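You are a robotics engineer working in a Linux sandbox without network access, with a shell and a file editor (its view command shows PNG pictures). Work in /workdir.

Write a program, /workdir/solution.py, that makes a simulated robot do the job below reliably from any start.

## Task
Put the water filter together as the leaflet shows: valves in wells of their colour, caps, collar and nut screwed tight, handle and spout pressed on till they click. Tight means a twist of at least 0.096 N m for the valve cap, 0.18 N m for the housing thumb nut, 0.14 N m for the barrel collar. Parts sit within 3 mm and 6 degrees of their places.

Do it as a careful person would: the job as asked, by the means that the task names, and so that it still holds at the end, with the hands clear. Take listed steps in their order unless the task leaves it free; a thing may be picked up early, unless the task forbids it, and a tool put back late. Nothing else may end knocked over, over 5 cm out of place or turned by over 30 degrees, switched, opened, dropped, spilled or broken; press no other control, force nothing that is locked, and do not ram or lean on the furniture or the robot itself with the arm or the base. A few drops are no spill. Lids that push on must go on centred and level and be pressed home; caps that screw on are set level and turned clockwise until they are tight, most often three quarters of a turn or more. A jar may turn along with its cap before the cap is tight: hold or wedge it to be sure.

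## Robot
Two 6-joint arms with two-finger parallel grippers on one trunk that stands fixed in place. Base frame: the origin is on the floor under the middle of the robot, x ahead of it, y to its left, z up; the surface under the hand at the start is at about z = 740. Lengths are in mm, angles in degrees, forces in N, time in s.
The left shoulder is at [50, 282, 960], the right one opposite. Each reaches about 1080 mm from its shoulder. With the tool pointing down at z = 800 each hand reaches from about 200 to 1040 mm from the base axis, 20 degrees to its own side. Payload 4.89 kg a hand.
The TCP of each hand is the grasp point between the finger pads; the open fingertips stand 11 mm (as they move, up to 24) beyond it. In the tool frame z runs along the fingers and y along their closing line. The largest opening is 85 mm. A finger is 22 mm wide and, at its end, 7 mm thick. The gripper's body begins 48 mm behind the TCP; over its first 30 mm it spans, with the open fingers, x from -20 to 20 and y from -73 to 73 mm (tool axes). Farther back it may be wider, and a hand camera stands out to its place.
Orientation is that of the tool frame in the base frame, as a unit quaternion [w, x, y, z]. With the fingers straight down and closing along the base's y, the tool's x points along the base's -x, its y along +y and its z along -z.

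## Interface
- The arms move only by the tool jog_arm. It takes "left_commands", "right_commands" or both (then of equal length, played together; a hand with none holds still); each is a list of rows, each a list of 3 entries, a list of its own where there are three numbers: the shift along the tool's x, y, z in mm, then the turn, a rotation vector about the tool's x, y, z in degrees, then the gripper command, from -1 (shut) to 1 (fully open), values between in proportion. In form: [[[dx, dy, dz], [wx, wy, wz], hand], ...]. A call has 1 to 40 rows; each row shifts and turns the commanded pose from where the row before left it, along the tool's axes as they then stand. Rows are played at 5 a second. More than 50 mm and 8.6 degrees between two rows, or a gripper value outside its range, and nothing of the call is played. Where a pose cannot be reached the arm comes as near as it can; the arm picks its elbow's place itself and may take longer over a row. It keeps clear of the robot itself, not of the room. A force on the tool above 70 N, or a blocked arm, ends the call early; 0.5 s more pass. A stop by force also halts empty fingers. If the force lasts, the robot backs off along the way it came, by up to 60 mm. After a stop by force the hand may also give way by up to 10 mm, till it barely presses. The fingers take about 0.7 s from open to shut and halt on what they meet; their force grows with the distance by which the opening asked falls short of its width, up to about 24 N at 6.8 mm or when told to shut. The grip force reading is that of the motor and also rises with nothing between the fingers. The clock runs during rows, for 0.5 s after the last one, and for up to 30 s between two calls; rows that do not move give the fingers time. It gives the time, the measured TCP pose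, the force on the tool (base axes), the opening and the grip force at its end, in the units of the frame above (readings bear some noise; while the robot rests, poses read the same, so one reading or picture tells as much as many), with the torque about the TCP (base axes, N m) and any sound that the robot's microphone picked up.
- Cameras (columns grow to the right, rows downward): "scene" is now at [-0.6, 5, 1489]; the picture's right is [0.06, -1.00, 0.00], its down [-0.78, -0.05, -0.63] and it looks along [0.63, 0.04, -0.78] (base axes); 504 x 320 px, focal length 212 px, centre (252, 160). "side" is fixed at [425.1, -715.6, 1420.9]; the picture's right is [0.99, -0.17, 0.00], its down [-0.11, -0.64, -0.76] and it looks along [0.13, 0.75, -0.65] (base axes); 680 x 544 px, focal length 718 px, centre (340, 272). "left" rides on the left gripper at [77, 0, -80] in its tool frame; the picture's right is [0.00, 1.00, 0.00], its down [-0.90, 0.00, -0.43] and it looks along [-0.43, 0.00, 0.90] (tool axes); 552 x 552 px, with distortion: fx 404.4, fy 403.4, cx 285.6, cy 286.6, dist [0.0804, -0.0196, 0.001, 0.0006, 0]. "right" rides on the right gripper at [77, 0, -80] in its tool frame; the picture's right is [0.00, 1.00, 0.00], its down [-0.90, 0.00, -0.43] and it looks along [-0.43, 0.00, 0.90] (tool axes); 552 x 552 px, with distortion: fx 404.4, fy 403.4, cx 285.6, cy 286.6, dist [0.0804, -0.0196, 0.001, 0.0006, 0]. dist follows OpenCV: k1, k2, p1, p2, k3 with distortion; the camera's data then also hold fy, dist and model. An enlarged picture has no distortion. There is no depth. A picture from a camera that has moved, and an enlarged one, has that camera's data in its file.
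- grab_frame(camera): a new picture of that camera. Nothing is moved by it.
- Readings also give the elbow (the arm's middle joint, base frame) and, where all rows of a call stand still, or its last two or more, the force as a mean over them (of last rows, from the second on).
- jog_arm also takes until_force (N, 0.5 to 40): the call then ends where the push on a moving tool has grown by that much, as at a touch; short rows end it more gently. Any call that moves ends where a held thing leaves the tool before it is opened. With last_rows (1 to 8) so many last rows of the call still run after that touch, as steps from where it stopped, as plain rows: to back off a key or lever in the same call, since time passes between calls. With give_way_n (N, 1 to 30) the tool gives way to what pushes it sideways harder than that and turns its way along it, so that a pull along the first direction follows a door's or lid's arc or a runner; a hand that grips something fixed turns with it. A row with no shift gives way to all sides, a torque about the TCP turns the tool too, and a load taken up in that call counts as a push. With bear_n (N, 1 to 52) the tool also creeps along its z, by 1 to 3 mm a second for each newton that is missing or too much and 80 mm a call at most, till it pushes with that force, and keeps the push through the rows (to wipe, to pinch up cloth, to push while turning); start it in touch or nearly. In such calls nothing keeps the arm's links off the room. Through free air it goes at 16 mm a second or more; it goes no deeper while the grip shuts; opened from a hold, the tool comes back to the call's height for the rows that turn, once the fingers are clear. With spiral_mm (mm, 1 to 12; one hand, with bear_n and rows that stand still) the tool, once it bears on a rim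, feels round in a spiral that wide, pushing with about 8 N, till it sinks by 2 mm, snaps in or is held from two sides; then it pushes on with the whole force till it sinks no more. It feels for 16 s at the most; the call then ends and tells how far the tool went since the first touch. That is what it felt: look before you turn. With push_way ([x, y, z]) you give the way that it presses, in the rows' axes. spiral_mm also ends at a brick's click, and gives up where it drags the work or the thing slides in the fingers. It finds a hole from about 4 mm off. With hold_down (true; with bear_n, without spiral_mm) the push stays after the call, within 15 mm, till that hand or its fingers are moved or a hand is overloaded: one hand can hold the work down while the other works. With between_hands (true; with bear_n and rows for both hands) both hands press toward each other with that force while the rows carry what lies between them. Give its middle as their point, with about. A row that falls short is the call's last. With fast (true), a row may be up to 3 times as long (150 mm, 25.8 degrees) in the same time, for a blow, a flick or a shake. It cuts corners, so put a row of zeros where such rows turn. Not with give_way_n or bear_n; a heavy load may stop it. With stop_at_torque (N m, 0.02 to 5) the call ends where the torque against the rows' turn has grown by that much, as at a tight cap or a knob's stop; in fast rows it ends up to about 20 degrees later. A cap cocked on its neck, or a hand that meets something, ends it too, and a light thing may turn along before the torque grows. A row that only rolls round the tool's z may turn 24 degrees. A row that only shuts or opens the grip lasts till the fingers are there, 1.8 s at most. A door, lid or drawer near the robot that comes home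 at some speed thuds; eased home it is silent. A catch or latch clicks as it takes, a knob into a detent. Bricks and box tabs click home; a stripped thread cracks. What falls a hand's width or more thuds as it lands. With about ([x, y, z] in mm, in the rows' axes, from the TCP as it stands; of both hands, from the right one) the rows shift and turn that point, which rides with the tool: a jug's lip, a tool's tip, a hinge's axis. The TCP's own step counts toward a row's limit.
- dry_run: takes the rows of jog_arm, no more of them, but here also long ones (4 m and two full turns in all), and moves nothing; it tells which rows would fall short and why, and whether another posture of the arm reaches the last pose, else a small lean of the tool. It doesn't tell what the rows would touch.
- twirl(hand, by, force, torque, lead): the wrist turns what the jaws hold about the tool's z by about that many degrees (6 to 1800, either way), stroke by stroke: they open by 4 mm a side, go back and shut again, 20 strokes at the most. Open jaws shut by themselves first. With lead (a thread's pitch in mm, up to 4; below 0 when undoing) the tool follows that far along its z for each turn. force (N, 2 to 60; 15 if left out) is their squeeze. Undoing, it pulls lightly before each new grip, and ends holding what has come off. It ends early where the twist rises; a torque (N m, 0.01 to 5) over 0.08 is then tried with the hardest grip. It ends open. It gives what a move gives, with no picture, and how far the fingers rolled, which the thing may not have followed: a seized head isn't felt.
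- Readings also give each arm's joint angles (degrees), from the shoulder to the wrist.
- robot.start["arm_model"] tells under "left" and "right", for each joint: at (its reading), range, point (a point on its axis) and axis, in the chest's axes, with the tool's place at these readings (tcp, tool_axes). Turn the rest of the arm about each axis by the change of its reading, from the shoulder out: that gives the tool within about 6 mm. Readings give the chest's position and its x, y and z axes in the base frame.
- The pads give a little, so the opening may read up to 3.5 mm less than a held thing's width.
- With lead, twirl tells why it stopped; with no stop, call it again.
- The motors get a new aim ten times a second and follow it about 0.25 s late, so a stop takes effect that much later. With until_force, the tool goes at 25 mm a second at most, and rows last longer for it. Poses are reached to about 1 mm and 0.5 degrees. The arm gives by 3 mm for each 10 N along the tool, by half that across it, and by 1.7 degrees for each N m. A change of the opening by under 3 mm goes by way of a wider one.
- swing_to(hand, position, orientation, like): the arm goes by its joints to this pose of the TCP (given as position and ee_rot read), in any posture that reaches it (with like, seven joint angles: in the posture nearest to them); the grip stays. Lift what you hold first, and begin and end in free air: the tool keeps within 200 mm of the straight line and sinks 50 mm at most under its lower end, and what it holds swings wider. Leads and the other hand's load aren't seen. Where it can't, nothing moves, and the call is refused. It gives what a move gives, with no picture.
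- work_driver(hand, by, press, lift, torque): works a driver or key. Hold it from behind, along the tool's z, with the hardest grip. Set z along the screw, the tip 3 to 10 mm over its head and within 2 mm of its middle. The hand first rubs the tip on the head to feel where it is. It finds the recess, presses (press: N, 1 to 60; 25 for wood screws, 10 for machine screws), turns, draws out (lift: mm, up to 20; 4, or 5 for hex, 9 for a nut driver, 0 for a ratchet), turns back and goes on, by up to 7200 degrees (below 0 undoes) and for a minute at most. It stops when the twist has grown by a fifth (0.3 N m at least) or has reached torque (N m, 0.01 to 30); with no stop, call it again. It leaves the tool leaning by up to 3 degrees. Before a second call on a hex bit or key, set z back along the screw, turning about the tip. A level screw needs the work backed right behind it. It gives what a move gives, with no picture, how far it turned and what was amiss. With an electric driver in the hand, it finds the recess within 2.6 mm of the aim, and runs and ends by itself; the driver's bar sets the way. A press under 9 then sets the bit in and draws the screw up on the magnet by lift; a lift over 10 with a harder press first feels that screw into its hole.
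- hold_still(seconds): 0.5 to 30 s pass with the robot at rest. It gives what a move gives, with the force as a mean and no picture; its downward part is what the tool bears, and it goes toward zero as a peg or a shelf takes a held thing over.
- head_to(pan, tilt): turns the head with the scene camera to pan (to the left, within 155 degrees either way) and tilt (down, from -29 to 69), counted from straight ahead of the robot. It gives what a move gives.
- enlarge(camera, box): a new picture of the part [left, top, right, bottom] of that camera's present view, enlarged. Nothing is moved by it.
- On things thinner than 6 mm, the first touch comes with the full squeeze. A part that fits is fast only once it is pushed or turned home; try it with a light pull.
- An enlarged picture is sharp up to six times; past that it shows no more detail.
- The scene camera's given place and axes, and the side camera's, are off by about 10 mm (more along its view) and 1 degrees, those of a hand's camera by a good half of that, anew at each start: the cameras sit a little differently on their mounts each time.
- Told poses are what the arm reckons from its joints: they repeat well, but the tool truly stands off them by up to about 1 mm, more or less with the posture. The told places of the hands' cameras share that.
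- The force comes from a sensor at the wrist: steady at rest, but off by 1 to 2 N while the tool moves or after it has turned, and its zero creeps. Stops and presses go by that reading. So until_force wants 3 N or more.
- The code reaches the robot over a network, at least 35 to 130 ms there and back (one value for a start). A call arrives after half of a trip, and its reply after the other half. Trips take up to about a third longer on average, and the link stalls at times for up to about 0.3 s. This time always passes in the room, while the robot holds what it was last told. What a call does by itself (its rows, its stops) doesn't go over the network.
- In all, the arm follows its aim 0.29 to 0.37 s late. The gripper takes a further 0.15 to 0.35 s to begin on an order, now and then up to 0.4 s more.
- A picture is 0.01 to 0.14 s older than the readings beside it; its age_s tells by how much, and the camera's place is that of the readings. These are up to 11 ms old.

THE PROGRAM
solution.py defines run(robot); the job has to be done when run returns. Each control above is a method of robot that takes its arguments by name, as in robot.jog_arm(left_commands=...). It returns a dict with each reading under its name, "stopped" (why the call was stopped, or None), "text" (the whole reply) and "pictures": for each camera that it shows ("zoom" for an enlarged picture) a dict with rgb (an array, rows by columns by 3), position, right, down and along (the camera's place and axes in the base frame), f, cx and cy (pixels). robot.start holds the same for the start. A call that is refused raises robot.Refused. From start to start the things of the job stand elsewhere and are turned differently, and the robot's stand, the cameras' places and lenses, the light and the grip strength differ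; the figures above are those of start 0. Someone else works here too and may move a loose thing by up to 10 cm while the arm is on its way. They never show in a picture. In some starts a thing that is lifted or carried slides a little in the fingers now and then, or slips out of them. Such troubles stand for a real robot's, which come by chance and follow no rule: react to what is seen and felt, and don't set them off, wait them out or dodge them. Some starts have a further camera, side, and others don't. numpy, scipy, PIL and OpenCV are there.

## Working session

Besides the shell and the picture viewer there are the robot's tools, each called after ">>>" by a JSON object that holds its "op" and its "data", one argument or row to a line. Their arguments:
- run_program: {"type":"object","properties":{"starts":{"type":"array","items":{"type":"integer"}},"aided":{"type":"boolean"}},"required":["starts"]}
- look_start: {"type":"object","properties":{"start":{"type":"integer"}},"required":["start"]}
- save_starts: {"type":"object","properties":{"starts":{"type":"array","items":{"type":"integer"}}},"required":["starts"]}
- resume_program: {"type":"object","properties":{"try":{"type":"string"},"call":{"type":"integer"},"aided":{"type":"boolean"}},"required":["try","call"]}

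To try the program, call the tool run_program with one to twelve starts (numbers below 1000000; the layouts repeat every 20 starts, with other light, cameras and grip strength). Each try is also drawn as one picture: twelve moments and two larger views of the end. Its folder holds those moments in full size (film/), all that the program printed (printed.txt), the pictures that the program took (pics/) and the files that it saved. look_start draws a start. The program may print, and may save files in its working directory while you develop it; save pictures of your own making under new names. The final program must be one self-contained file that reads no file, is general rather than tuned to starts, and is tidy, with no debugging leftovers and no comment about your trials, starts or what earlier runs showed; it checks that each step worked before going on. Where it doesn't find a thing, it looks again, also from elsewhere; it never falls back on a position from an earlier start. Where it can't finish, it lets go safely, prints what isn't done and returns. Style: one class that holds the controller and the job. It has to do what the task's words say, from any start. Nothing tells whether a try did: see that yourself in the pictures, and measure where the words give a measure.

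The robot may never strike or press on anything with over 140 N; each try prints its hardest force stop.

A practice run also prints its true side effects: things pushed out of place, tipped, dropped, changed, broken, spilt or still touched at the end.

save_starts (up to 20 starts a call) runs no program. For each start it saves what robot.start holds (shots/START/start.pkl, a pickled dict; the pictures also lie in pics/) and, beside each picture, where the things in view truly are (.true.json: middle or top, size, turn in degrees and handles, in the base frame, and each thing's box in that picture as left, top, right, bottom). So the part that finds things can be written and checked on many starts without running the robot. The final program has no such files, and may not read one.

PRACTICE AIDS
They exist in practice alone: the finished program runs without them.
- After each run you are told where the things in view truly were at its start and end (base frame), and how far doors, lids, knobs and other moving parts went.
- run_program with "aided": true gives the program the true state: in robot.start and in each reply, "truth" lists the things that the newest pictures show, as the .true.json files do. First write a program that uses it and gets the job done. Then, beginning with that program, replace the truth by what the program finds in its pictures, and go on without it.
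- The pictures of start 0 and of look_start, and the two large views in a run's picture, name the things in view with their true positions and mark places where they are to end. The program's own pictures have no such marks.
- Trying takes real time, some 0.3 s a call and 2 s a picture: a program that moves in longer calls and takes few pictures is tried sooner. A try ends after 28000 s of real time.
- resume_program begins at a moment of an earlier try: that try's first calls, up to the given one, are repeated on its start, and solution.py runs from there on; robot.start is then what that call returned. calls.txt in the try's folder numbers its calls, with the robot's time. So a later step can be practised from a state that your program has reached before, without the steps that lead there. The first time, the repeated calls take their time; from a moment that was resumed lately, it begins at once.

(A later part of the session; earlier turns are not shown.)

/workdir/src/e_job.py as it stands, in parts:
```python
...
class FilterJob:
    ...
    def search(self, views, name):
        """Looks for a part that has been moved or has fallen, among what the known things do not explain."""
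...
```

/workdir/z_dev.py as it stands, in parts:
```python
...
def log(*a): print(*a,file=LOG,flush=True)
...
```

```bash
cd /workdir && cat z_nut.py && cat z_dev.py && cat src/b_parts.py
```

```text
def P(*a,**k): print(*a,file=open('p.txt','a'),**k)
def run(robot):
    robot.start['pictures']={x:robot.grab_frame(camera=x)['pictures'][x] for x in ARMS};s=FilterJob(robot)
    s.h=h=min(ARMS,key=lambda h:s.pose(h)[2,3]);p=s.pose(h)
    one=STEPS[9]
    def yaw():
        t={x['name']:x for x in robot.grab_frame(camera=h)['truth']};b=t['filter base']
        return np.array([t[one.name]['yaw']-b['yaw'],t['filter housing']['yaw']-b['yaw']]),t[one.name]['foot_top_z'],t['filter housing']['foot_top_z']
    s.base=upright(p[0,3],p[1,3],TABLE,-90)@frame((-SITES[one.site][0],0,0));s.opening[h]=41
    y0=yaw()[0]
    def Y():
        y=yaw();return wrap(y0-y[0]),y[1:]
    def pic():
        a=Y()[0][0];v=s.see(h,carry(s.site(one,84),bulk(one.kind,margin=4)));pickle.dump(vars(v),open(f'a{a:.0f}.pkl','wb'))
    left=2160;start,span=150,300
    while left>160:
        s.jog(h,s.wind_back(h,one,start,left)+[(*STILL,0)])
        s.stroke(h,one,min(span,left-150),23.9,.6);left-=start-wrist_turn(h,s.pose(h))
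    T=lambda r:r[h+'_ft_torque'][2]
    for goal in (-120,-90,-60,-30,-10,0,15,30,40,50,60,70,80,90,100,120):
        for k in range(8):
            a=Y()[0][0]
            if a>=goal-1: break
            if k and T(s.now)<.25: s.jog(h,s.wind_back(h,one,start-a%30,0)+[(*STILL,0)])
            r=s.jog(h,rolling(goal-a,0,3) if goal<=70 else rolling(3,0,.1 if k else 1),stop_at_torque=1.0)
        ts=[T(r)]+[T(s.call('hold_still',seconds=t)) for t in (1,2,4,4)]
        P(goal,*Y(),ts,s.width(h),s.sounds)
        if goal%30==0:
            s.jog(h,s.wind_back(h,one,start,0));pic();s.jog(h,s.wind_back(h,one,start-Y()[0][0]%30,0)+[(*STILL,0)])


# ================= dev only
import pickle, traceback, time as _t, inspect as _ins, sys as _sys
np.set_printoptions(precision=2,suppress=True,linewidth=200)
LOG=_sys.stdout
def log(*a): print(*a,file=LOG,flush=True)
def _who(n=2): return _sys._getframe(n).f_code.co_name
def ptxt(p): return f"{p[:3,3].round(1)} tilt {tilt_of(p):.0f} aim {aim_of(p):.0f} head {heading(p):.0f}"
def _wrapfit(fn):
    def f(*a,**k):
        r=fn(*a,**k);who=_who()
        if who in('pick','offer','inspect','check_scene','examine'): log('  fit',who,r.x,'m %.2f sh %.2f'%(r.match,r.share))
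        return r
    return f
refine=_wrapfit(refine);refine_part=_wrapfit(refine_part)
class Dev(FilterJob):
    n=0;c=0;one=STEPS[0]
    def call(s,name,**k):
        r=super().call(name,**k);s.c+=1
        if name in('jog_arm','twirl','swing_to'):
            h=k.get('hand') or [x for x in ARMS if x+'_commands' in k][0]
            st=[f.function for f in _ins.stack(0)[1:6] if f.function not in('jog','install','work','run','call')][:3]
            extra=[l for l in r['text'].split('\n') if not l.startswith(('left','right','chest','head','time','truth'))]
            p=np.array(r[h+'_position']);p=p if s.base is None or not any(x in st for x in('insert','screw','press','offer','stroke','lower','settle')) else carry(inverse(s.base),p)
            log(f"#{s.c} {r['time_s']}",h[0],'<'.join(st),len(k.get(h+'_commands',[])),p,('L'+str(carry(inverse(s.site(s.one,0)),(s.pose(h)@s.held[h].pose)[:3,3]).round(1)) if s.held[h] else ''),'F',r[h+'_force'],'T',r[h+'_ft_torque'],'w',r[h+'_gripper_width'],r[h+'_grip_force'],'j6',r[h+'_joint angles'][-1],' | '.join(extra)[:200])
        return r
    def see(s,h,points=None):
        v=super().see(h,points);return s.keep(v,h,_who())
    def keep(s,v,h,who):
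        pickle.dump(dict(rgb=v.rgb.round().astype(np.uint8),f=v.f,centre=v.centre,free=v.free.copy(),tool=v.tool,pose=v.pose,hand=h,wood=s.wood.get(h),width=s.width(h),base=s.base,done=len(s.done),
            held=s.held[h] and vars(s.held[h]).copy(),things=[vars(t).copy() for t in s.things],truth=s.now.get('truth')),open(f'{s.n:03}_{who}.pkl','wb'));log('  pic',s.n,who);s.n+=1
        return v
    def calibrate(s,h):
        m=s.mount[h];super().calibrate(h);d=inverse(m)@s.mount[h];log('mount',h,d[:3,3],turn_of(d[:3,:3]),'base',s.base[:3,3],heading(s.base))
    def save(s,name):
        pickle.dump(dict(mount=s.mount,wood=s.wood,base=s.base,chart=s.chart,things=s.things,done=len(s.done),held=s.held,opening=s.opening,lens=s.lens,c=s.c),open(name,'wb'))
    def survey(s,*a,**k):
        log('--- survey');t=_t.process_time()
        try: super().survey(*a,**k)
        except Mishap as e: log('MISHAP',e);raise
        log('stock',[(t.name,t.pose[:3,3].round(),round(tilt_of(t.pose))) for t in s.things],'missing',s.missing(),'cpu %.0f'%(_t.process_time()-t));s.save(f'state{s.c}.pkl')
    def examine(s,name,pose):
        log('examine',name,ptxt(pose));r=super().examine(name,pose);log('examined',r.match>.4,ptxt(r.pose) if r.match else '','m %.2f'%r.match);return r
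    def look_on_site(s,one):
        n=len(s.things);super().look_on_site(one);log('on site?',ptxt(s.things[-1].pose) if len(s.things)>n else 'no')
    def pick(s,plan):
        log('plan',plan.hand,plan.thing.name,ptxt(plan.thing.pose),'cost %.1f'%plan.cost,'open %.0f'%plan.opening,'lean %.0f'%(180-tilt_of(plan.grasp)),'w',plan.width);return super().pick(plan)
    def measure_hold(s,h,view):
        a=s.held[h].pose;super().measure_hold(h,view);b=s.held[h].pose;log('  hold',b[:3,3]-a[:3,3],turn_of(b[:3,:3]@a[:3,:3].T))
    def persist(s,one):
        s.one=one;log('=====',one.name,one.site);r=super().persist(one);s.save(f'state{s.c}.pkl');return r
    def install(s,one,*a,**k):
        try: return super().install(one,*a,**k)
        except Mishap as e: log('MISHAP',e);raise
def run(robot):
    global LOG
    LOG=open('log.txt','w')
    job=JOB(robot)
    try: job.work()
    except Exception: print(traceback.format_exc()[-450:]);log(traceback.format_exc())
    print('done',len(job.done),job.now['time_s'])
JOB=Dev
# ---------------------------------------------------------------- the things of the job
# Lengths in mm. A turned body is a profile of (radius, height) pairs; the filter base's frame has
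# its origin on the table under the blue well and its x toward the outlet.

TABLE = 740.0
DECK = 26.0


def shape(*lathes, tubes=(), hiders=()):
    """Turned bodies (x, profile) and bent tubes (radius, path); hiders are bodies that only block the view."""
    corners = np.array([(x, 0, z) for x, profile in lathes for _, z in profile])
    return Bag(lathes=list(lathes), tubes=list(tubes), hiders=list(hiders),
               middle=(corners.min(0) + corners.max(0)) / 2)


def turned(*profile, tubes=()):
    """A body closed at both ends."""
    return shape((0, [(0, profile[0][1]), *profile, (0, profile[-1][1])]), tubes=tubes)


def bend(x, z, radius, first, last):
    return [(x + radius * np.cos(a), 0, z + radius * np.sin(a)) for a in np.radians(np.linspace(first, last, 16))]


SPOUT_TUBE = np.array([(0, 0, z) for z in range(26, 44)] + bend(14, 44, 14, 180, 90)
                      + [(x, 0, 58) for x in range(15, 25)] + bend(25, 49, 9, 90, 0)
                      + [(34, 0, z) for z in range(48, 39, -1)], float)
WELL = [(18.6, 25.6), (10.45, 25.6), (10.45, 35), (6.9, 34.9), (6.9, 25.6)]
BARREL = [(22.15, 29.5), (19, 29.5), (19, 99.6), (18.1, 100.6), (14.85, 100.6), (13.2, 99), (0, 99)]
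ROD = [(3.95, 25.6), (3.95, 121.6), (2.9, 122.9), (0, 122.9)]
NIPPLE = [(5, 29.6), (5, 42.4), (4.2, 43.4), (0, 43.4)]
PLATE = lattice((-143, 147.5), (-37.5, 37.5), (0, DECK))
INLET = lattice((-162, -143), (-6, 6), (7, 19))
SITES = {"red well": (-120.1, WELL), "barrel": (-60.05, BARREL), "blue well": (0, WELL), "rod": (64.05, ROD),
         "nipple": (127.15, NIPPLE)}


def kind(colour, body, radius, height, width, hold, foot=0.0, lies=((90, 0),), even=False):
    """A kind of part.

    Width is what the fingers span, hold the fingertips' height on the part and foot its stand's height.
    Lies are the tilts, each with a turn about its own axis, at which it rests on its side.
    An even part is the same at both ends.
    """
    return Bag(colour=colour, shape=body, radius=radius, height=height, width=width, hold=hold, foot=foot, lies=lies,
               even=even)


VALVE = turned((6.45, 0.8), (6.45, 21.1), (5.5, 22))
KINDS = {
    "blue valve": kind("blue", VALVE, 6.5, 22, 13, 11.5, even=True),
    "red valve": kind("red", VALVE, 6.5, 22, 13, 11.5, even=True),
    "valve cap": kind("black", turned((11.25, 1), (12.2, 0), (15.05, 0), (15.05, 24.3), (13.05, 26.3)),
                      15.5, 27, 31, 11),
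    "seal": kind("orange", turned((21.05, 0.3), (21.05, 4.6), (5.35, 5), (4.5, 4.2)), 21, 5, 42, -1.5, 17.8,
                 even=True),
    "carbon core": kind("black", turned((4.5, 0.5), (10.95, 0), (10.95, 69.3), (4.5, 68.8)), 11, 69.5, 22, 42,
                        even=True),
    "ceramic element": kind("pale", turned((11.65, 1), (12.95, 0), (21, 0), (21, 69.6), (12.95, 70), (11.65, 69)),
                            21, 70, 42, 42, even=True),
    "filter housing": kind("teal", turned((23, 0), (26.7, 0), (26.7, 4.7), (25.95, 5.2), (25.95, 80.2), (22.95, 83.7),
                                          (4.3, 83.7)), 26.7, 84, 52, 54),
    "housing thumb nut": kind("yellow", turned((14.5, 4.3), (14.5, 13.9), (14.03, 14.9), (4.3, 14.9)),
                              15, 15, 30, 5.5),
    "piston": kind("pale", turned((13, 1), (13, 15.3), (6, 15.7), (6, 110.8), (4.45, 112.2)), 13, 112, 12, 84, 10,
                   lies=((94, 0),)),
    "barrel collar": kind("black", turned((20, 0), (23.8, 0), (24.05, 15), (22, 17), (6.6, 17)), 24.5, 17, 49, 3),
    "pump handle": kind("yellow", turned((7.5, 0), (12, 0), (12, 11), (21, 15.8), (21, 25), (17, 31.1)),
                        21, 33, 42, 11, lies=((90, 0), (55, 0))),
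    "spout": kind("pale", turned((6.3, 0.85), (11.5, 0.85), (11.5, 22.1), tubes=[(3.43, SPOUT_TUBE)]),
                  11.5, 62, 23, 10, lies=((93, 75), (93, -75))),
}


def step(name, site, top, gates, seat, thread=None, snaps=False, free_at=None):
    """A step of the leaflet, with heights of the part's bottom over the deck.

    The part clears its site above top, meets a narrow mouth at each gate and ends at its seat.
    With free_at the hand can bring it no lower, and it slides the rest of the way.
    """
    return Bag(name=name, kind=KINDS[name], site=site, top=top, gates=gates, seat=seat, thread=thread, snaps=snaps,
               free_at=free_at)


CAP_THREAD = Bag(pitch=2.0, turns=3, tight=0.096)
NUT_THREAD = Bag(pitch=1.25, turns=6, tight=0.18)
COLLAR_THREAD = Bag(pitch=3.0, turns=3, tight=0.14)
STEPS = [
    step("blue valve", "blue well", 9, [9], 0),
    step("red valve", "red well", 9, [9], 0),
    step("valve cap", "blue well", 22, [9], 0, CAP_THREAD),
    step("valve cap", "red well", 22, [9], 0, CAP_THREAD),
    step("seal", "rod", 97, [97, 83], 0, free_at=34),
    step("carbon core", "rod", 97, [97], 5),
    step("ceramic element", "rod", 97, [74.5], 5),
    step("seal", "rod", 97, [97, 83], 75, free_at=78),
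    step("filter housing", "rod", 97, [17, 3.5], 0),
    step("housing thumb nut", "rod", 97, [97], 84, NUT_THREAD),
    step("piston", "barrel", 75, [75], 0),
    step("barrel collar", "barrel", 112, [99, 75], 65, COLLAR_THREAD),
    step("pump handle", "barrel", 112, [112], 98, snaps=True),
    step("spout", "nipple", 17.5, [17.5], 4, snaps=True),
]


def assembly(done, only=None):
    """The shape of the base with the parts of the done steps on it; only a site's or a step's edges count."""
    bodies = [(site, None, lathe) for site, lathe in SITES.items()]
    for one in done:
        profile = [(r, z + DECK + one.seat) for r, z in one.kind.shape.lathes[0][1]]
        bodies.append((one.site, one, (SITES[one.site][0], profile)))
    counts = [only is None or only is one or only == site for site, one, _ in bodies]
    return shape(*[body[2] for body, count in zip(bodies, counts) if count],
                 hiders=[body[2] for body, count in zip(bodies, counts) if not count])


def bulk(part, count=2, margin=0.0):
    """Points that fill the box around a kind of part."""
    reach = max([part.radius] + [radius + path[:, 0].max() for radius, path in part.shape.tubes])
    spans = (-part.radius, reach), (-part.radius, part.radius), (0, part.height)
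    return lattice(*(np.linspace(low - margin, high + margin, count) for low, high in spans))


def rings(body):
    """Middles and radii of circles that follow each other along a shape."""
    found = [(x, 0, z, r) for x, profile in body.lathes for a, b in zip(profile, profile[1:])
             for r, z in np.linspace(a, b, 2 + int(abs(b[1] - a[1]) / 10))]
    found = np.array(found + [(*point, r) for r, path in body.tubes for point in path])
    return found[:, :3], found[:, 3]


def circle(radius, count):
    angles = np.linspace(0, 2 * np.pi, count, endpoint=False)
    return radius * np.c_[np.cos(angles), np.sin(angles), 0 * angles]


def skin(body):
    """Points all over a shape."""
    return np.vstack([middle + circle(radius, 16) for middle, radius in zip(*rings(body))])


def extent(part, pose):
    """The heights of the lowest and of the highest point of a kind of part at a pose."""
    middles, radii = rings(part.shape)
    heights, sag = carry(pose, middles)[:, 2], radii * np.hypot(*pose[:2, 2])
    ends = carry(pose, [(0, 0, 0), (0, 0, part.height)])[:, 2]
    return min(*(heights - sag), *ends), max(*(heights + sag), *ends)


def end_for_end(part, pose):
    return pose @ frame(part.shape.middle, DOWN) @ frame(-part.shape.middle)


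def on_table(part, pose):
    return raised(pose, TABLE - extent(part, pose)[0])
```

```bash
cd /workdir && sed -n 325,505p src/e_job.py
```

```text
                self.set_aside(hand)
        if one.name in self.missing():
            self.look_on_site(one)
        for name in self.missing():
            self.search(views, name)

    def check_scene(self, view):
        """Makes sure that nothing in view has been moved."""
        for body, pose in self.bodies():
            mask = silhouette(view, body, pose)
            if mask.any() and view.colours["wood"][mask > 0].mean() > 0.85:
                found = refine([view], body, pose, (1, 1, 0, 0, 0, 0))
                if found.share > 0.95 and found.match < 0.2:
                    raise Mishap("something is no longer where it was")

    def site(self, one, height):
        """The pose of a step's part with its bottom at a height over the deck."""
        return self.base @ frame((SITES[one.site][0], 0, DECK + height))

    def on_site(self, one, pose):
        return gap(pose[:3, 3], self.site(one, 0)[:3, 3]) < 8 and tilt_of(pose) < 12

    # ------------------------------------------------------------ fetching

    def margins(self, without=None):
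        """The chart of heights as it is, and grown by a little, by more and by much."""
        heights = self.heights(without)
        return [cv2.dilate(heights, disc(side)) + top for side, top in ((0, 0), (3, 1), (9, 3), (21, 6))]

    def crowding(self, pose, opening, margins, shifts=(0, 0, 0)):
        """How much of the hand would be in things, or close to them, at a pose or at some shifts of it."""
        spots = carry(pose, hand_points(round(opening))) + np.asarray(shifts)[..., None, :]
        return sum(weight * np.clip(lookup(chart, cells(spots), False) - spots[..., 2], 0, 5).sum(-1)
                   for chart, weight in zip(margins, (2, 0.5, 0.1, 0.01)))

    def clears(self, hand, pose, margins):
        """Whether an arm can come down to a pose with its wrist clear of all things and of a wall behind the table."""
        wrist = wrist_points(hand, pose)
        return (all(reaches(hand, each) for each in (pose, at_height(pose, HIGH), retreat(pose)[1]))
                and (lookup(margins[-1], cells(wrist), False) + 8 < wrist[:, 2]).all()
                and max(*wrist[:, 0] + 30, carry(pose, hand_points(85))[:, 0].max() + 15) < self.chart.edge)

    def plan(self, one, thing, pose, grasp, width, slack, cost, margins):
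        """A grasp as a plan for each hand that can take it; one like a grasp already tried costs more."""
        site = self.site(one, 230)[:3, 3]
        cost += sum(60 for tried in self.tried if gap(tried[:3, 3], grasp[:3, 3]) < 30
                    and np.linalg.norm(turn_of(tried[:3, :3].T @ grasp[:3, :3])) < 28)
        for hand in ARMS:
            if self.clears(hand, grasp, margins):
                effort = max(gap(grasp[:3, 3], ARMS[hand]), gap(site, ARMS[hand])) / 100
                yield Bag(cost=cost + effort + abs(wrist_turn(hand, grasp)) / 300, hand=hand, thing=thing, pose=pose,
                          grasp=grasp, width=width, opening=min(width + slack, 85.0))

    def ready_plans(self, one, thing):
        """Plans to take a standing part so that it can go straight to its site."""
        kind, margins, site = one.kind, self.margins(without=thing), self.site(one, 230)[:3, 3]
        for grasp in top_grasps(kind, thing.pose) if tilt_of(thing.pose) < 12 else []:
            askew = 10 * abs((inverse(grasp) @ thing.pose)[1, 0]) * len(kind.shape.tubes)
            cost = self.crowding(grasp, kind.width + 16, margins) + 180 - tilt_of(grasp) + askew
            yield from (plan for plan in self.plan(one, thing, thing.pose, grasp, kind.width, 16, cost, margins)
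                        if reaches(plan.hand, tool(site, easy_yaw(plan.hand, site))))

    def moving_plans(self, one, thing):
        """Plans to take a part in any way, to carry it to where there is room and if possible to stand it up."""
        kind, margins = one.kind, self.margins(without=thing)
        for pose, axes, width, places, costs in any_grasps(kind, thing.pose):
            turn = frame(axes=axes)
            held = inverse(turn) @ pose
            costs = costs + (tilt_of(tool((0, 0, 0), 0, resting_pitch(kind, held)) @ held) / 5
                             + (180 - tilt_of(axes)) / 30 + 6 * abs(axes[2, 1]))
            way = places[:, None] + np.outer((0, 20, 60) if abs(axes[2, 1]) > 0.1 else [0], way_out(turn))
            for slack, risk in ((16, 0), (8, 4)):
                total = costs + risk + self.crowding(turn, width + slack, margins, way).max(1)
                grasp = frame(places[total.argmin()], axes)
                yield from self.plan(one, thing, pose, grasp, width, slack, total.min(), margins)

    def pick(self, plan):
        """Takes hold of a part, after a look from high up and one from close by."""
        hand, thing, grasp = plan.hand, plan.thing, plan.grasp
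        kind, out = KINDS[thing.name], way_out(plan.grasp)
        depth = extent(kind, plan.pose)[1] - carry(grasp, lattice((-11, 11), [0], [tips(plan.width)]))[:, 2].min()
        above = frame((depth + 25) * out) @ grasp
        self.opening[hand] = 85.0
        self.travel(hand, at_height(above, max(HIGH, above[2, 3])))
        self.check_scene(self.see(hand))
        self.things = [rest for rest in self.things if rest is not thing]
        self.tried.append(grasp)
        self.opening[hand] = plan.opening
        self.move(hand, above)
        view = self.see(hand, carry(plan.pose, bulk(kind, margin=10)))
        found = refine_part([view], kind, plan.pose, (3, 3, 0, 0, 0, 3))
        if found.match < 0.25:
            raise Mishap(f"the {thing.name} is no longer where it was")
        grasp = frame((*found.x[:2], 0)) @ grasp
        self.move(hand, frame((depth + 10) * out) @ grasp, grasp, stride=5, until_force=10)
        self.grip(hand, 0)
        if not -6 < self.width(hand) - plan.width < 4 or self.width(hand) < 2:
            raise Mishap(f"the fingers did not get hold of the {thing.name}")
        self.held[hand] = Bag(name=thing.name, width=self.width(hand),
                              pose=squared(inverse(self.pose(hand)) @ found.pose))

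    def free_spot(self, hand):
        """The tool's pose for setting the held part down where there is room to take it up again."""
        held, margins, best = self.held[hand], self.margins(), (np.inf, None)
        kind = KINDS[held.name]
        rest = tool((0, 0, 0), 0, resting_pitch(kind, held.pose))
        corners = carry(rest, lattice((-11, 11), [0], [tips(held.width) + 1]))
        rest = raised(rest, TABLE - min(extent(kind, rest @ held.pose)[0], *corners[:, 2]))
        room = CELL * cv2.distanceTransform((margins[0] == TABLE) & self.chart.usable, cv2.DIST_L2, 3)
        spots = lattice(range(330, 880, 40), spread(480, 40), [0])
        for spot, space in zip(spots, lookup(room, cells(spots), False)):
            for yaw in range(0, 360, 30) if space > kind.radius + 25 else []:
                poses = [upright(*spot, yaw) @ rest]
                if tilt_of(rest @ held.pose) > 12:
                    poses.append(tool(spot + (0, 0, TABLE + 25), aim_of(poses[0] @ held.pose), 50))
                if all(self.clears(hand, each, margins) for each in poses):
                    shared = reaches(other(hand), tool((*spot[:2], HIGH), easy_yaw(other(hand), spot)))
                    cost = (sum(self.crowding(each, held.width + 16, margins) for each in poses)
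                            + max(0, abs(wrist_turn(hand, poses[-1])) - 120) / 10 + max(0, 110 - space) / 10
                            + gap(spot, self.pose(hand)[:3, 3]) / 300 + 2 * (not shared))
                    best = min(best, (cost, poses[0]), key=lambda pair: pair[0])
        if best[1] is None:
            raise Mishap(f"there is no room to put the {held.name} down")
        return best[1]

    def set_aside(self, hand):
        """Puts the held part down on a free spot of the table, as upright as the grasp allows."""
        held, goal = self.held[hand], self.free_spot(hand)
        self.travel(hand, raised(goal, 25))
        floor = (goal @ held.pose)[2, 3] - TABLE - DECK
        self.sink(hand, floor - 6, 4, [floor, floor - 5])
        pose = on_table(KINDS[held.name], self.pose(hand) @ held.pose)
        self.let_go(hand)
        if tilt_of(pose) < 12:
            self.things.append(Bag(name=held.name, pose=settled(KINDS[held.name], pose)))
        else:
            self.note(held.name, self.examine(held.name, pose))

    def fetch(self, one):
        """Takes a step's part, a stray one first, into a hand that reaches its site, and tells which hand."""
        for _ in range(5):
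            things = [thing for thing in self.things if thing.name == one.name]
            strays = [thing for thing in things if tilt_of(thing.pose) > 12 or thing.pose[2, 3] > TABLE + DECK - 4]
            plan = ready = cheapest(plan for thing in strays or things for plan in self.ready_plans(one, thing))
            if ready.cost > DETOUR and not any(self.on_site(one, thing.pose) for thing in things):
                moving = cheapest(plan for thing in strays or things for plan in self.moving_plans(one, thing))
                plan = moving if moving.cost + DETOUR < ready.cost else ready
            if plan.cost == np.inf:
                raise Mishap(f"no {one.name} was found within reach")
            self.pick(plan)
            if plan is not ready or not self.on_site(one, plan.pose):
                self.move(plan.hand, frame(25 * way_out(plan.grasp)) @ self.pose(plan.hand), stride=10)
            if plan is ready:
                self.tried.clear()
                return plan.hand
            self.set_aside(plan.hand)
        raise Mishap(f"the {one.name} could not be stood up")

    # ------------------------------------------------------------ fitting

    def working_yaw(self, hand, one):
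        """A yaw of the hand that keeps the fingers off the site's neighbours and the camera's view clear."""
        place, along = self.site(one, 0)[:3, 3], heading(self.base)
        if one.kind.shape.tubes:
            return along - heading(DOWN @ self.held[hand].pose[:3, :3])
        offsets = {"red well": (40, 0, -30), "blue well": (220, 140)}.get(one.site, (140, -140, 40, -40))
        yaws = [along + offset for offset in offsets if abs(wrap(along + offset - easy_yaw(hand, place))) < 160]
        return yaws[0] if "well" in one.site else min(yaws, key=lambda yaw: abs(wrap(yaw)))

    def holding_at(self, hand, one, level):
        """The tool's pose that has the held part upright over its site, at a level."""
        held, place = self.held[hand].pose, self.site(one, level)[:3, 3]
        axes = tool(place, self.working_yaw(hand, one))[:3, :3]
        axes = spin(np.degrees(np.cross(axes @ held[:3, 2], (0, 0, 1)))) @ axes
        return frame(place - axes @ held[:3, 3], axes)

    def level(self, hand):
        """Height of the held part's bottom over the deck."""
        return (self.pose(hand) @ self.held[hand].pose)[2, 3] - TABLE - DECK

    def measure_hold(self, hand, view):
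```

```bash
cd /workdir && cat src/c_hand.py src/a_geom.py; cat ed.py; cat tight2.py
```

```text
# ---------------------------------------------------------------- the hands

ARMS = {"left": (60.0, 420.0), "right": (60.0, -420.0)}
SHOULDER = 960.0
WRIST = 242.0
DOWN = np.diag([-1.0, 1.0, -1.0])


def tool(position, yaw, pitch=0.0):
    """A pose with the fingers down; at no yaw the hand's camera is on the robot's side."""
    return frame(position, spin((0, 0, yaw)) @ spin((0, pitch, 0)) @ DOWN)


def tips(width):
    """How far the fingertips stand beyond the TCP at an opening."""
    return np.sqrt(57.15 ** 2 - (width / 2 - 5.5) ** 2) - 32.95


def finger(width):
    """Level slices (x from, x to, y from, y to, z) of the finger on the tool's +y side."""
    pad, tip = width / 2, tips(width)
    return [(-11, 11, pad, pad + 8, tip), (-11, 11, pad, pad + 14, tip - 18), (-14, 14, pad, pad + 23, tip - 33),
            (-19, 19, max(pad - 8, 0), pad + 32, tip - 44), (-20, 20, 0, max(pad + 33, 56), tip - 62)]


@cache
def hand_points(width):
    """Points on the undersides of the gripper and of its camera, in the tool frame."""
    slices = finger(width) + [(-20, 20, 0, 73, -55), (-38, 38, 0, 45, -78), (60, 105, 0, 25, -73),
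                              (-55, 60, 0, 30, -85), (-55, 55, 0, 45, -130), (-60, 60, 0, 60, -180)]
    half = np.vstack([lattice(np.linspace(x0, x1, int((x1 - x0) / 6) + 2),
                              np.linspace(y0, y1, int((y1 - y0) / 6) + 2), [z]) for x0, x1, y0, y1, z in slices])
    return np.vstack([half, half * (1, -1, 1)])


def finger_hulls(width):
    """Convex bodies that make up both fingers, in the tool frame."""
    corners = [lattice((x0 - 1.5, x1 + 1.5), (y0 - 0.5, y1 + 1.5), [z + 1.5]) for x0, x1, y0, y1, z in finger(width)]
    return [np.vstack(pair) * (1, side, 1) for side in (1, -1) for pair in zip(corners, corners[1:])]


def easy_yaw(hand, place):
    """The yaw at which the wrist's last joint is in the middle of its range."""
    x, y = ARMS[hand]
    lean = np.arcsin(min(1.0, 134 / gap(place, ARMS[hand])))
    return np.degrees(np.arctan2(place[1] - y, place[0] - x) + np.sign(y) * lean)


def bearing_of(hand, pose):
    """A tool pose as position, lean and yaw, the yaw counted within the range of the wrist."""
    along = pose[:3, 2]
    lean = unit(np.cross((0, 0, -1), along)) * np.degrees(np.arccos(np.clip(-along[2], -1, 1)))
    easy = easy_yaw(hand, pose[:3, 3] - WRIST * along)
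    return np.r_[pose[:3, 3], lean, easy + wrap(heading(spin(-lean) @ pose[:3, :3] @ DOWN) - easy)]


def wrist_joints(hand, pose):
    """Places of the wrist's three joints, from the hand inward."""
    last = pose[:3, 3] - WRIST * pose[:3, 2]
    across = spin((0, 0, easy_yaw(hand, last)))[:, 1]
    middle = last - 100 * unit(np.cross(pose[:3, 2], across))
    return np.array([last, middle, middle + 130 * np.sign(ARMS[hand][1]) * across])


def wrist_turn(hand, pose):
    """How far the wrist's last joint is from the middle of its range, counted anticlockwise from above."""
    last, middle, _ = wrist_joints(hand, pose)
    x, y, _ = (middle - last) @ pose[:3, :3]
    return np.degrees(np.arctan2(y, x))


def wrist_points(hand, pose):
    return np.vstack(wrist_joints(hand, pose)[:, None] + lattice(spread(50, 25), spread(50, 25), [-65]))


def arm_points(hand, pose, width):
    """Points on the undersides of the hand and of the wrist at a pose."""
    return np.vstack([carry(pose, hand_points(round(width))), wrist_points(hand, pose)])


def reaches(hand, pose):
    """Whether an arm can take a pose: neither folded nor stretched too far, clear of the trunk and the other arm."""
    joints, side = wrist_joints(hand, pose), np.sign(ARMS[hand][1])
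    return (156 < np.linalg.norm(joints[2] - (*ARMS[hand], SHOULDER)) < 808 and abs(wrist_turn(hand, pose)) < 169
            and min(*side * joints[:, 1], side * pose[1, 3]) > -280 and gap(pose[:3, 3], ARMS[other(hand)]) > 330
            and min(*joints[:, 0], carry(pose, hand_points(85))[:, 0].min()) > 138 and max(side * joints[:, 1]) < 780)


def within_reach(hand, pose):
    """A pose, shifted level by as little as is needed for an arm to take it with some room to spare."""
    spare = [frame(shift) for shift in circle(20, 4)]
    poses = (frame(shift) @ pose for shift in sorted(lattice(spread(160, 20), spread(160, 20), [0]), key=np.linalg.norm))
    return next((each for each in poses if all(reaches(hand, shift @ each) for shift in spare)), pose)


def between(hand, poses, stride, turn=18.0):
    """Poses along a chain of poses, at most a stride (mm) and a turn (degrees) apart, eased at both ends."""
    marks = np.array([bearing_of(hand, pose) for pose in poses])
    change = np.diff(marks, axis=0)
    lengths = np.maximum(np.linalg.norm(change[:, :3], axis=1) / stride, np.linalg.norm(change[:, 3:], axis=1) / turn)
    along = np.r_[0, np.cumsum(lengths + 1e-6)]
    shares = np.cumsum([0, 0.5] + [1] * int(along[-1]) + [0.5])
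    stops = np.array([np.interp(shares / shares[-1] * along[-1], along, column) for column in marks.T]).T
    return [frame(stop[:3], spin(stop[3:6]) @ spin((0, 0, stop[6])) @ DOWN) for stop in stops]


def rolling(angle, advance, pace):
    """Rows that roll the tool about its z, by at most pace degrees each, while it advances."""
    count = int(abs(angle) / pace) + 1
    return [((0, 0, advance / count), (0, 0, angle / count))] * count


def other(hand):
    return "left" if hand == "right" else "right"


def top_grasps(kind, pose):
    """The grasps from above in which a standing part is fitted."""
    on_stand = abs(pose[2, 3] - TABLE - kind.foot) < 2
    for pitch in (0, 5, -5):
        height = (kind.hold if on_stand else max(kind.hold, 1.2)) + 0.2 * abs(pitch)
        for yaw in heading(pose) + 180 + np.array([0, 12, -12]) if kind.shape.tubes else range(0, 360, 10):
            yield tool(carry(pose, (0, 0, height)), yaw, pitch) @ frame((0, 0, -tips(kind.width)))


def way_out(grasp):
    """The direction along the pads that is nearest to straight up."""
    return unit((0, 0, 1) - grasp[2, 1] * grasp[:3, 1])


def squared(held):
    """A part's pose in the hand once the pads have turned it to lie flat on them."""
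    axis = held[:3, 2]
    goal = unit(axis * ((0, 1, 0) if abs(axis[1]) > 0.7 else (1, 0, 1)))
    return frame((0, 0, 12), spin(np.degrees(np.cross(axis, goal)))) @ frame((0, 0, -12)) @ held


def resting_pitch(kind, held):
    """The pitch of the hand at which a held part is as near to upright as it can be set down."""
    x, y, z = held[:3, 2]
    pitches = wrap(np.array([0, kind.lies[0][0], -kind.lies[0][0], 180]) - np.degrees(np.arctan2(-x, -z)))
    return next((pitch for pitch in pitches if -44 < pitch < 55 and abs(y) < 0.7), 0.0)


def spans(kind):
    """Ways to span a part, across or end to end: axes whose y is the closing line, width, and points to cover."""
    profile = kind.shape.lathes[0][1]
    stems = [[(radius, z) for z in path[path[:, 0] == 0, 2][[0, -1]]] for radius, path in kind.shape.tubes]
    for (r0, z0), (r1, z1) in [*zip(profile, profile[1:]), *stems]:
        for turn in range(0, 360, 15) if z1 - z0 > 4 and abs(r1 - r0) < 0.4 else []:
            yield spin((0, 0, turn)), r0 + r1, lattice([0], [0], np.arange(z0, z1))
    length = max(z for r, z in profile if r > 0.55 * kind.radius)
    rim = max(r for r, z in profile if z < profile[0][1] + 1) - 1
    for turn in (90, -90) if length < 72 and not stems else []:
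        yield spin((turn, 0, 0)), length, circle(rim, int(5 * rim)) + (0, 0, length / 2)


def pinches(kind, pose, axes, width, patch):
    """Places of the TCP, and their costs, at which the pads of a hand with given axes cover a patch of a part."""
    held = frame(axes=axes.T @ pose[:3, :3])
    patch, body = carry(held, patch), carry(held, skin(kind.shape))
    low, high = patch.min(0), patch.max(0)
    ends = lattice(np.linspace(low[0] - 7, high[0] + 7, 15), [low[1]], np.linspace(low[2] + 2, high[2] + 12, 50))
    x, _, z = np.moveaxis(patch - ends[:, None], 2, 0)
    inside = np.minimum(11 - np.abs(x), -z)
    costs = 6 * np.maximum(1 - (inside > 1).sum(1) / min(len(patch), 16), 0) + np.maximum(6 - inside.max(1), 0)
    x, y, z = np.moveaxis(body - ends[:, None], 2, 0)
    beside = np.abs(y) - width / 2
    in_fingers = (np.abs(x) < 13) & (beside > 1.2) & (beside < 19 - 0.6 * z) & (z < 1.5)
    in_palm = z < -38 - 1.2 * np.clip(np.abs(x) - 22, 0, 35)

    def over_floor(turn):
        corner = np.abs(turn[2, :2]) @ (11, width / 2 + 8)
        return carry(turn, ends)[:, 2] - corner - extent(kind, turn @ held)[0] - 1.5

    drop = np.maximum(-over_floor(tool((0, 0, 0), 0, resting_pitch(kind, held))), 0)
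    costs += 0.5 * drop * kind.height / kind.radius
    costs[(in_fingers | in_palm).any(1) | (inside.max(1) < 2) | (over_floor(frame(axes=axes)) < 0)] = np.inf
    columns = costs.reshape(15, 50)
    chosen = np.unique(50 * np.arange(15) + [columns.argmin(1), np.isfinite(columns).argmax(1)])
    chosen = chosen[np.isfinite(costs[chosen])]
    return pose[:3, 3] + (ends[chosen] - (0, 0, tips(width))) @ axes.T, costs[chosen]


def any_grasps(kind, pose):
    """All sorts of grasps of a part: the pose that it is taken to have, the hand's axes, width, places and costs."""
    for each in [pose] + [end_for_end(kind, pose)] * (kind.even and tilt_of(pose) > 45):
        level = spin((0, 0, aim_of(each))) @ spin((0, tilt_of(each), 0))
        for turn, width, patch in spans(kind):
            for angle in range(0, 360, 10):
                axes = level @ turn @ spin((0, angle, 0)) @ DOWN
                if tilt_of(axes) > 124 and abs(axes[2, 1]) < 0.6:
                    places, costs = pinches(kind, each, axes, width, patch)
                    if len(places):
                        yield each, axes, width, places, costs


from contextlib import suppress
from functools import cache
from types import SimpleNamespace as Bag

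import cv2
import numpy as np
from scipy.ndimage import median_filter
from scipy.spatial.transform import Rotation

# ---------------------------------------------------------------- geometry


def spin(vector):
    """Rotation matrix of a rotation vector in degrees."""
    return cv2.Rodrigues(np.radians(np.array(vector, float)))[0]


def turn_of(axes):
    """Rotation vector in degrees of a rotation matrix."""
    return np.degrees(Rotation.from_matrix(axes).as_rotvec())


def heading(axes):
    return float(np.degrees(np.arctan2(axes[1, 0], axes[0, 0])))


def tilt_of(axes):
    """How far a frame's z stands off the vertical, in degrees."""
    return float(np.degrees(np.arccos(np.clip(axes[2, 2], -1, 1))))


def aim_of(axes):
    """The heading toward which a frame's z is tilted."""
    return float(np.degrees(np.arctan2(axes[1, 2], axes[0, 2])))


def frame(position=(0, 0, 0), axes=None):
    pose = np.eye(4)
    pose[:3, 3] = position
    if axes is not None:
        pose[:3, :3] = axes
    return pose


def upright(x, y, z, yaw=0.0):
    return frame((x, y, z), spin((0, 0, yaw)))


def at_height(pose, z):
    return frame((*pose[:2, 3], z), pose[:3, :3])


def raised(pose, by):
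    return frame((0, 0, by)) @ pose


def inverse(pose):
    return frame(-pose[:3, :3].T @ pose[:3, 3], pose[:3, :3].T)


def carry(pose, points):
    return np.asarray(points, float) @ pose[:3, :3].T + pose[:3, 3]


def unit(vectors):
    return vectors / (np.linalg.norm(vectors, axis=-1, keepdims=True) + 1e-12)


def wrap(angle):
    return (angle + 180.0) % 360.0 - 180.0


def gap(a, b):
    """Distance of two places as seen from above."""
    return float(np.hypot(a[0] - b[0], a[1] - b[1]))


def lattice(*spans):
    """All points that take each coordinate from its span."""
    return np.stack(np.meshgrid(*spans, indexing="ij"), -1).reshape(-1, len(spans)).astype(float)


def spread(reach, spacing):
    return np.arange(-(reach // spacing), reach // spacing + 1) * spacing


def ed(p,*pairs):
    p='/workdir/src/'+p if not p.startswith('/') else p;s=open(p).read()
    for a,b in zip(pairs[::2],pairs[1::2]):
        assert s.count(a)==1,(s.count(a),a)
        s=s.replace(a,b)
    open(p,'w').write(s)
import re,sys,glob
for pat in sys.argv[2:]:
  for f in sorted(glob.glob(f'runs/{pat}/log.txt')):
    L=open(f).read().split('=====')[1:]
    for s in L:
        name=s.split('\n')[0].strip()
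        if sys.argv[1] not in name: continue
        out=[]
        for l in s.split('\n'):
            if 'tighten' in l:
                T=re.search(r'T \[.*?, .*?, (.*?)\]',l).group(1);j=re.search(r'j6 (\S+)',l).group(1)
                k='N' if 'nip' in l else 'S' if 'stroke' in l else ''
                out.append(f"{k}{'!' if 'stopped' in l else ''}{T}@{float(j):.0f}" if k or len(out)%3==1 else T)
        print(f.split('/')[1][-3:],' '.join(out))
```

```bash
cd /workdir && ls -d runs/02* runs/03*; python tight2.py nut '019_*' | cut -c1-250; python tight2.py cap '019_start20[6-9]' | cut -c1-250;  python tight2.py collar '019_start20[6-9]' | cut -c1-250; for d in runs/028* runs/029*; do echo $d; head -c 2500 $d/p.txt; done
```

```text
runs/020_start215
runs/021_start215
runs/022_start215
runs/023_start215
runs/024_start215
runs/025_start205
runs/025_start215
runs/026_start215
runs/027_start215
runs/028_start209
runs/029_start215
runs/030_start215
206 0.0 0.03@160 S!-0.09@98 0.0 0.01@153 S!-0.18@140 N0.17@137 N0.17@135 N0.14@133 N0.19@130
207 0.0 0.0@-160 S0.07@-85 0.0 -0.03@-153 S!-0.11@-128 0.02 0.02@-146 S!-0.17@-127 N0.17@-124 N0.16@-122 N0.16@-120 N0.2@-118
208 -0.01 0.01@-160 S0.07@-85 0.01 0.04@-153 S!-0.11@-148 -0.02 0.04@-147 S!-0.08@-146 N0.19@-142 N0.2@-140 N0.18@-138 N0.2@-136
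209 0.01 0.01@-160 S0.1@-85 0.0 0.01@-153 S!-0.08@-117 0.01 0.03@-146 S!-0.06@-142 N0.19@-138 N0.15@-137 N0.15@-135 N0.21@-132
211 -0.01 -0.01@-160 S0.1@-85 0.01 -0.01@-153 S!-0.25@-149 0.0 0.03@-146 S!-0.26@-144 N0.18@-141 N0.16@-139 N0.17@-137 N0.19@-136
212 0.0 0.01@-160 S0.06@-85 -0.01 0.04@-153 S!-0.01@-146 0.0 0.01@-146 S!-0.09@-143 N0.15@-140 N0.2@-138 N0.18@-136 N0.16@-134
213 -0.01 0.0@-160 S!-0.23@-86 -0.01 -0.01@-154 S!-0.16@-146 N0.18@-143 N0.14@-141 N0.16@-139 N0.17@-137
214 -0.01 -0.01@-160 S0.14@-85 0.01 0.05@-153 S!-0.23@-150 -0.01 0.0@-146 S!-0.08@-145 N0.17@-141 N0.17@-139 N0.21@-137 N0.23@-135
215 0.0 -0.01@-160 S0.12@-85 0.0 0.0@-153 S!-0.17@-148 0.0 0.0@-146 S!-0.19@-142 N0.1@-140 N0.1@-138 N0.1@-136 N0.07@-133
216 0.01 0.02@160 S!-0.1@89 -0.01 0.01@154 S!-0.12@151 N0.15@148 N0.19@146 N0.13@144 N0.12@142
217 0.0 0.0@-160 S0.19@-85 0.02 -0.01@-152 S!-0.14@-134 0.0 0.0@-146 S!-0.25@-135 N0.17@-132 N0.14@-130 N0.18@-128 N0.22@-126
218 0.0 -0.01@-160 S0.11@-85 -0.04 -0.05@-153 S!-0.14@-140 0.01 -0.01@-146 S!-0.16@-138 N0.18@-134 N0.15@-132 N0.19@-130 N0.16@-128
206 0.0 -0.01@165 S!-0.14@115 0.03 0.03@158 S!-0.19@156 N0.48@153
206 0.01 0.02@-10 S!-0.15@-46 -0.03 0.01@-16 S!-0.18@-20 N0.37@-22
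207 0.0 0.0@162 S!-0.12@114 -0.01 -0.01@155 S!-0.15@144 N0.42@141
207 0.0 -0.03@-32 S!-0.13@-80 0.01 0.0@-39 S!-0.07@-50 N0.49@-52
208 0.0 -0.02@148 S!-0.17@103 0.0 -0.02@141 S!-0.19@138 N0.19@135
208 -0.01 -0.01@-42 S!-0.13@-77 0.01 0.02@-49 S!-0.1@-56 N0.35@-59
209 0.0 0.0@-106 S!-0.17@-66 0.0 0.02@-100 S!-0.18@-99 N0.31@-96
209 0.0 0.03@-24 S!-0.11@-61 0.0 0.02@-31 S!-0.18@-31 N0.36@-34
206 0.02 0.01@160 S!-0.22@126 0.01 -0.06@153 S!0.0@146 N0.83@144
207 0.0 0.01@160 S!-0.23@127 0.0 0.01@153 S!-0.25@151 N0.25@148
208 0.0 0.0@160 S!-0.17@125 0.0 -0.02@154 S!-0.23@144 N0.8@142
209 0.01 -0.01@160 S!-0.24@122 0.01 0.01@154 S!-0.25@152 N0.49@149
runs/028_start209
1860 [-61.   0.   0.   0.   0.]
1560 [-121.    0.    0.    0.    0.]
1260 [178.   0.   0.   0.   1.]
960 [118.   0.   0.   0.   1.]
660 [58.  0.  0.  0.  1.]
360 [-2.  0.  0.  0.  1.]
60 [-62.   0.   0.  -1.   1.]
40 [-42.   0.   0.   0.   1.]
0 0 [14.  2.  0.  0.  1.] [0.05, 0.04, 0.05, 0.07, 0.07, 0.08, 0.07, 0.07, 0.1, 0.12, 0.11, 0.11, 0.1, 0.12, 0.12] Fz 0.2 []
0 0 [47.  7.  0. -1.  1.] [0.11, 0.09, 0.0, 0.12, 0.12, 0.15, 0.15, 0.18, 0.17, 0.17, 0.2, 0.2, 0.2, 0.18, 0.16] Fz 0.3 []
0 0 [52.  9.  0. -1.  1.] [0.12, 0.07, 0.05, 0.02, 0.18, 0.22, 0.24, 0.14, 0.14, 0.14, 0.09, 0.0, 0.13, 0.17, 0.2] Fz 0.3 []
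0 0 [55. 12.  0. -1.  1.] [0.15, 0.13, 0.13, 0.11, 0.0, 0.16, 0.23, 0.19, 0.18, 0.19, 0.12, 0.06, 0.04, 0.16, 0.24] Fz 0.1 []
2.5 0 [58. 14.  0. -1.  1.] [0.2, 0.14, 0.15, 0.12, 0.02, 0.02, 0.19, 0.25, 0.18, 0.18, 0.14, 0.14, 0.05, 0.01, 0.19] Fz 0.4 []
2.5 0 [61. 16.  0. -1.  1.] [0.25, 0.23, 0.18, 0.14, 0.15, 0.1, -0.01, 0.21, 0.23, 0.21, 0.18, 0.14, 0.13, 0.03, 0.01] Fz 0.3 []
0 -0.6 [64. 18.  0. -1.  1.] [0.18, 0.22, 0.19, 0.15, 0.18, 0.12, 0.01, 0.01, 0.21, 0.26, 0.18, 0.18, 0.15, 0.13, 0.08] Fz 0.1 []
0 -1.2 [67. 19.  0. -1.  1.] [0.04, 0.21, 0.26, 0.22, 0.14, 0.15, 0.11, 0.05, 0.05, 0.24, 0.26, 0.2, 0.17, 0.16, 0.08] Fz -1.0 []
0 -1.2 [69. 21.  0. -1.  1.] [-0.01, 0.14, 0.25, 0.19, 0.22, 0.15, 0.12, 0.09, 0.02, 0.18, 0.29, 0.22, 0.18, 0.13, 0.12] Fz -0.9 []
0 0 [71. 22.  0. -1.  1.] [0.08, 0.01, 0.24, 0.23, 0.22, 0.21, 0.14, 0.08, 0.08, 0.07, 0.24, 0.26, 0.21, 0.18, 0.15] Fz 0.3 []
twirl [71. 22.  0. -1.  1.] None 0.0
runs/029_start215
0 -107:0.02/-0/8 -99:0.03/0/8 -91:0.02/1/8 -83:0.04/0/8 -75:0.03/-0/8 -67:0.0/1/8 -59:0.03/1/7 -51:0.02/0/7 -43:0.03/0/7 -35:0.04/0/7 -27:0.02/0/7 -19:0.11/0/7 -11:0.17/0/7 -3:0.25/0/7 1:0.62/0/7
4 -112:0.02/10/8 -104:0.01/9/8 -95:0.04/9/8 -87:0.03/10/8 -79:0.03/9/8 -71:0.03/10/8 -63:0.03/9/7 -55:0.04/9/7 -47:0.02/8/7 -39:0.05/9/7 -31:0.03/6/7 -23:0.08/7/7 -15:0.16/6/7 -7:0.23/7/7 1:0.22/6/7 1:0.35/6/7 1:0.17/6/7 1:0.26/4/7
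8 -111:0.03/18/8 -100:0.04/17/8 -92:0.04/16/8 -84:0.03/16/8 -76:0.03/16/8 -68:0.03/16/7 -59:0.02/16/7 -51:0.02/16/7 -44:0.03/16/7 -35:0.04/14/7 -27:0.02/13/7 -19:0.1/14/7 -11:0.19/14/7 -3:0.25/13/7 1:0.52/13/7
```

```bash
cd /workdir && python - <<'E'
import glob,re
for f in sorted(glob.glob('runs/015_*/log.txt')+glob.glob('runs/019_*/log.txt')):
    for s in open(f).read().split('=====')[1:]:
        if 'nut' in s.split('\n')[0]:
            L=[l for l in s.split('\n') if 'lower' in l]
            print(f[5:17],[ (re.search(r'L\[(.*?)\]',l).group(1).split()[-1],re.search(r'F \[.*?, .*?, (.*?)\]',l).group(1),'stop' in l) for l in L], re.search(r'w (\S+ \S+)',L[-1]).group(1))
E
```

```text
015_start200 [('99.7', '-1.1', False), ('91.4', '1.0', True)] 29.2 33.2
015_start201 [('100.1', '-0.4', False), ('90.8', '0.4', True)] 29.1 27.4
015_start202 [('100.1', '-1.1', False), ('95.2', '0.4', True), ('91.2', '-0.3', False)] 29.2 41.6
015_start203 [('100.2', '-0.6', False), ('91.9', '-0.3', False)] 28.7 24.2
015_start204 [('100.4', '-0.2', False), ('91.', '0.9', False)] 30.0 22.5
015_start205 [('99.8', '-0.4', False), ('91.3', '-1.2', True)] 29.6 32.9
015_start210 [('100.2', '-0.1', False), ('91.2', '-0.2', False)] 29.6 33.2
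015_start219 [('99.7', '-0.5', False), ('90.9', '-1.1', True)] 29.3 19.5
019_start206 [('100.3', '-0.5', False), ('91.1', '-1.0', True)] 29.2 39.5
019_start207 [('99.8', '-0.5', False), ('91.7', '-0.4', True)] 29.0 26.0
019_start208 [('99.9', '-0.5', False), ('91.3', '0.0', False)] 30.1 37.4
019_start209 [('100.2', '-0.5', False), ('95.', '-1.4', True), ('91.3', '-2.4', False)] 28.8 21.7
019_start211 [('99.9', '0.6', False), ('91.1', '0.1', True)] 29.6 41.8
019_start212 [('100.', '-0.3', False), ('90.9', '0.1', True)] 30.0 30.2
019_start213 [('99.9', '0.0', False), ('91.4', '0.7', False)] 29.3 40.3
019_start214 [('100.', '-0.2', False), ('91.1', '-0.9', False)] 29.7 44.1
019_start215 [('100.', '-0.8', False), ('91.2', '0.5', True)] 30.0 44.2
019_start216 [('99.5', '-0.3', False), ('91.1', '0.8', True)] 29.3 28.5
019_start217 [('100.1', '-0.7', False), ('90.8', '-2.2', False)] 29.2 27.1
019_start218 [('100.1', '-1.6', False), ('90.9', '1.0', True)] 29.7 28.5
```

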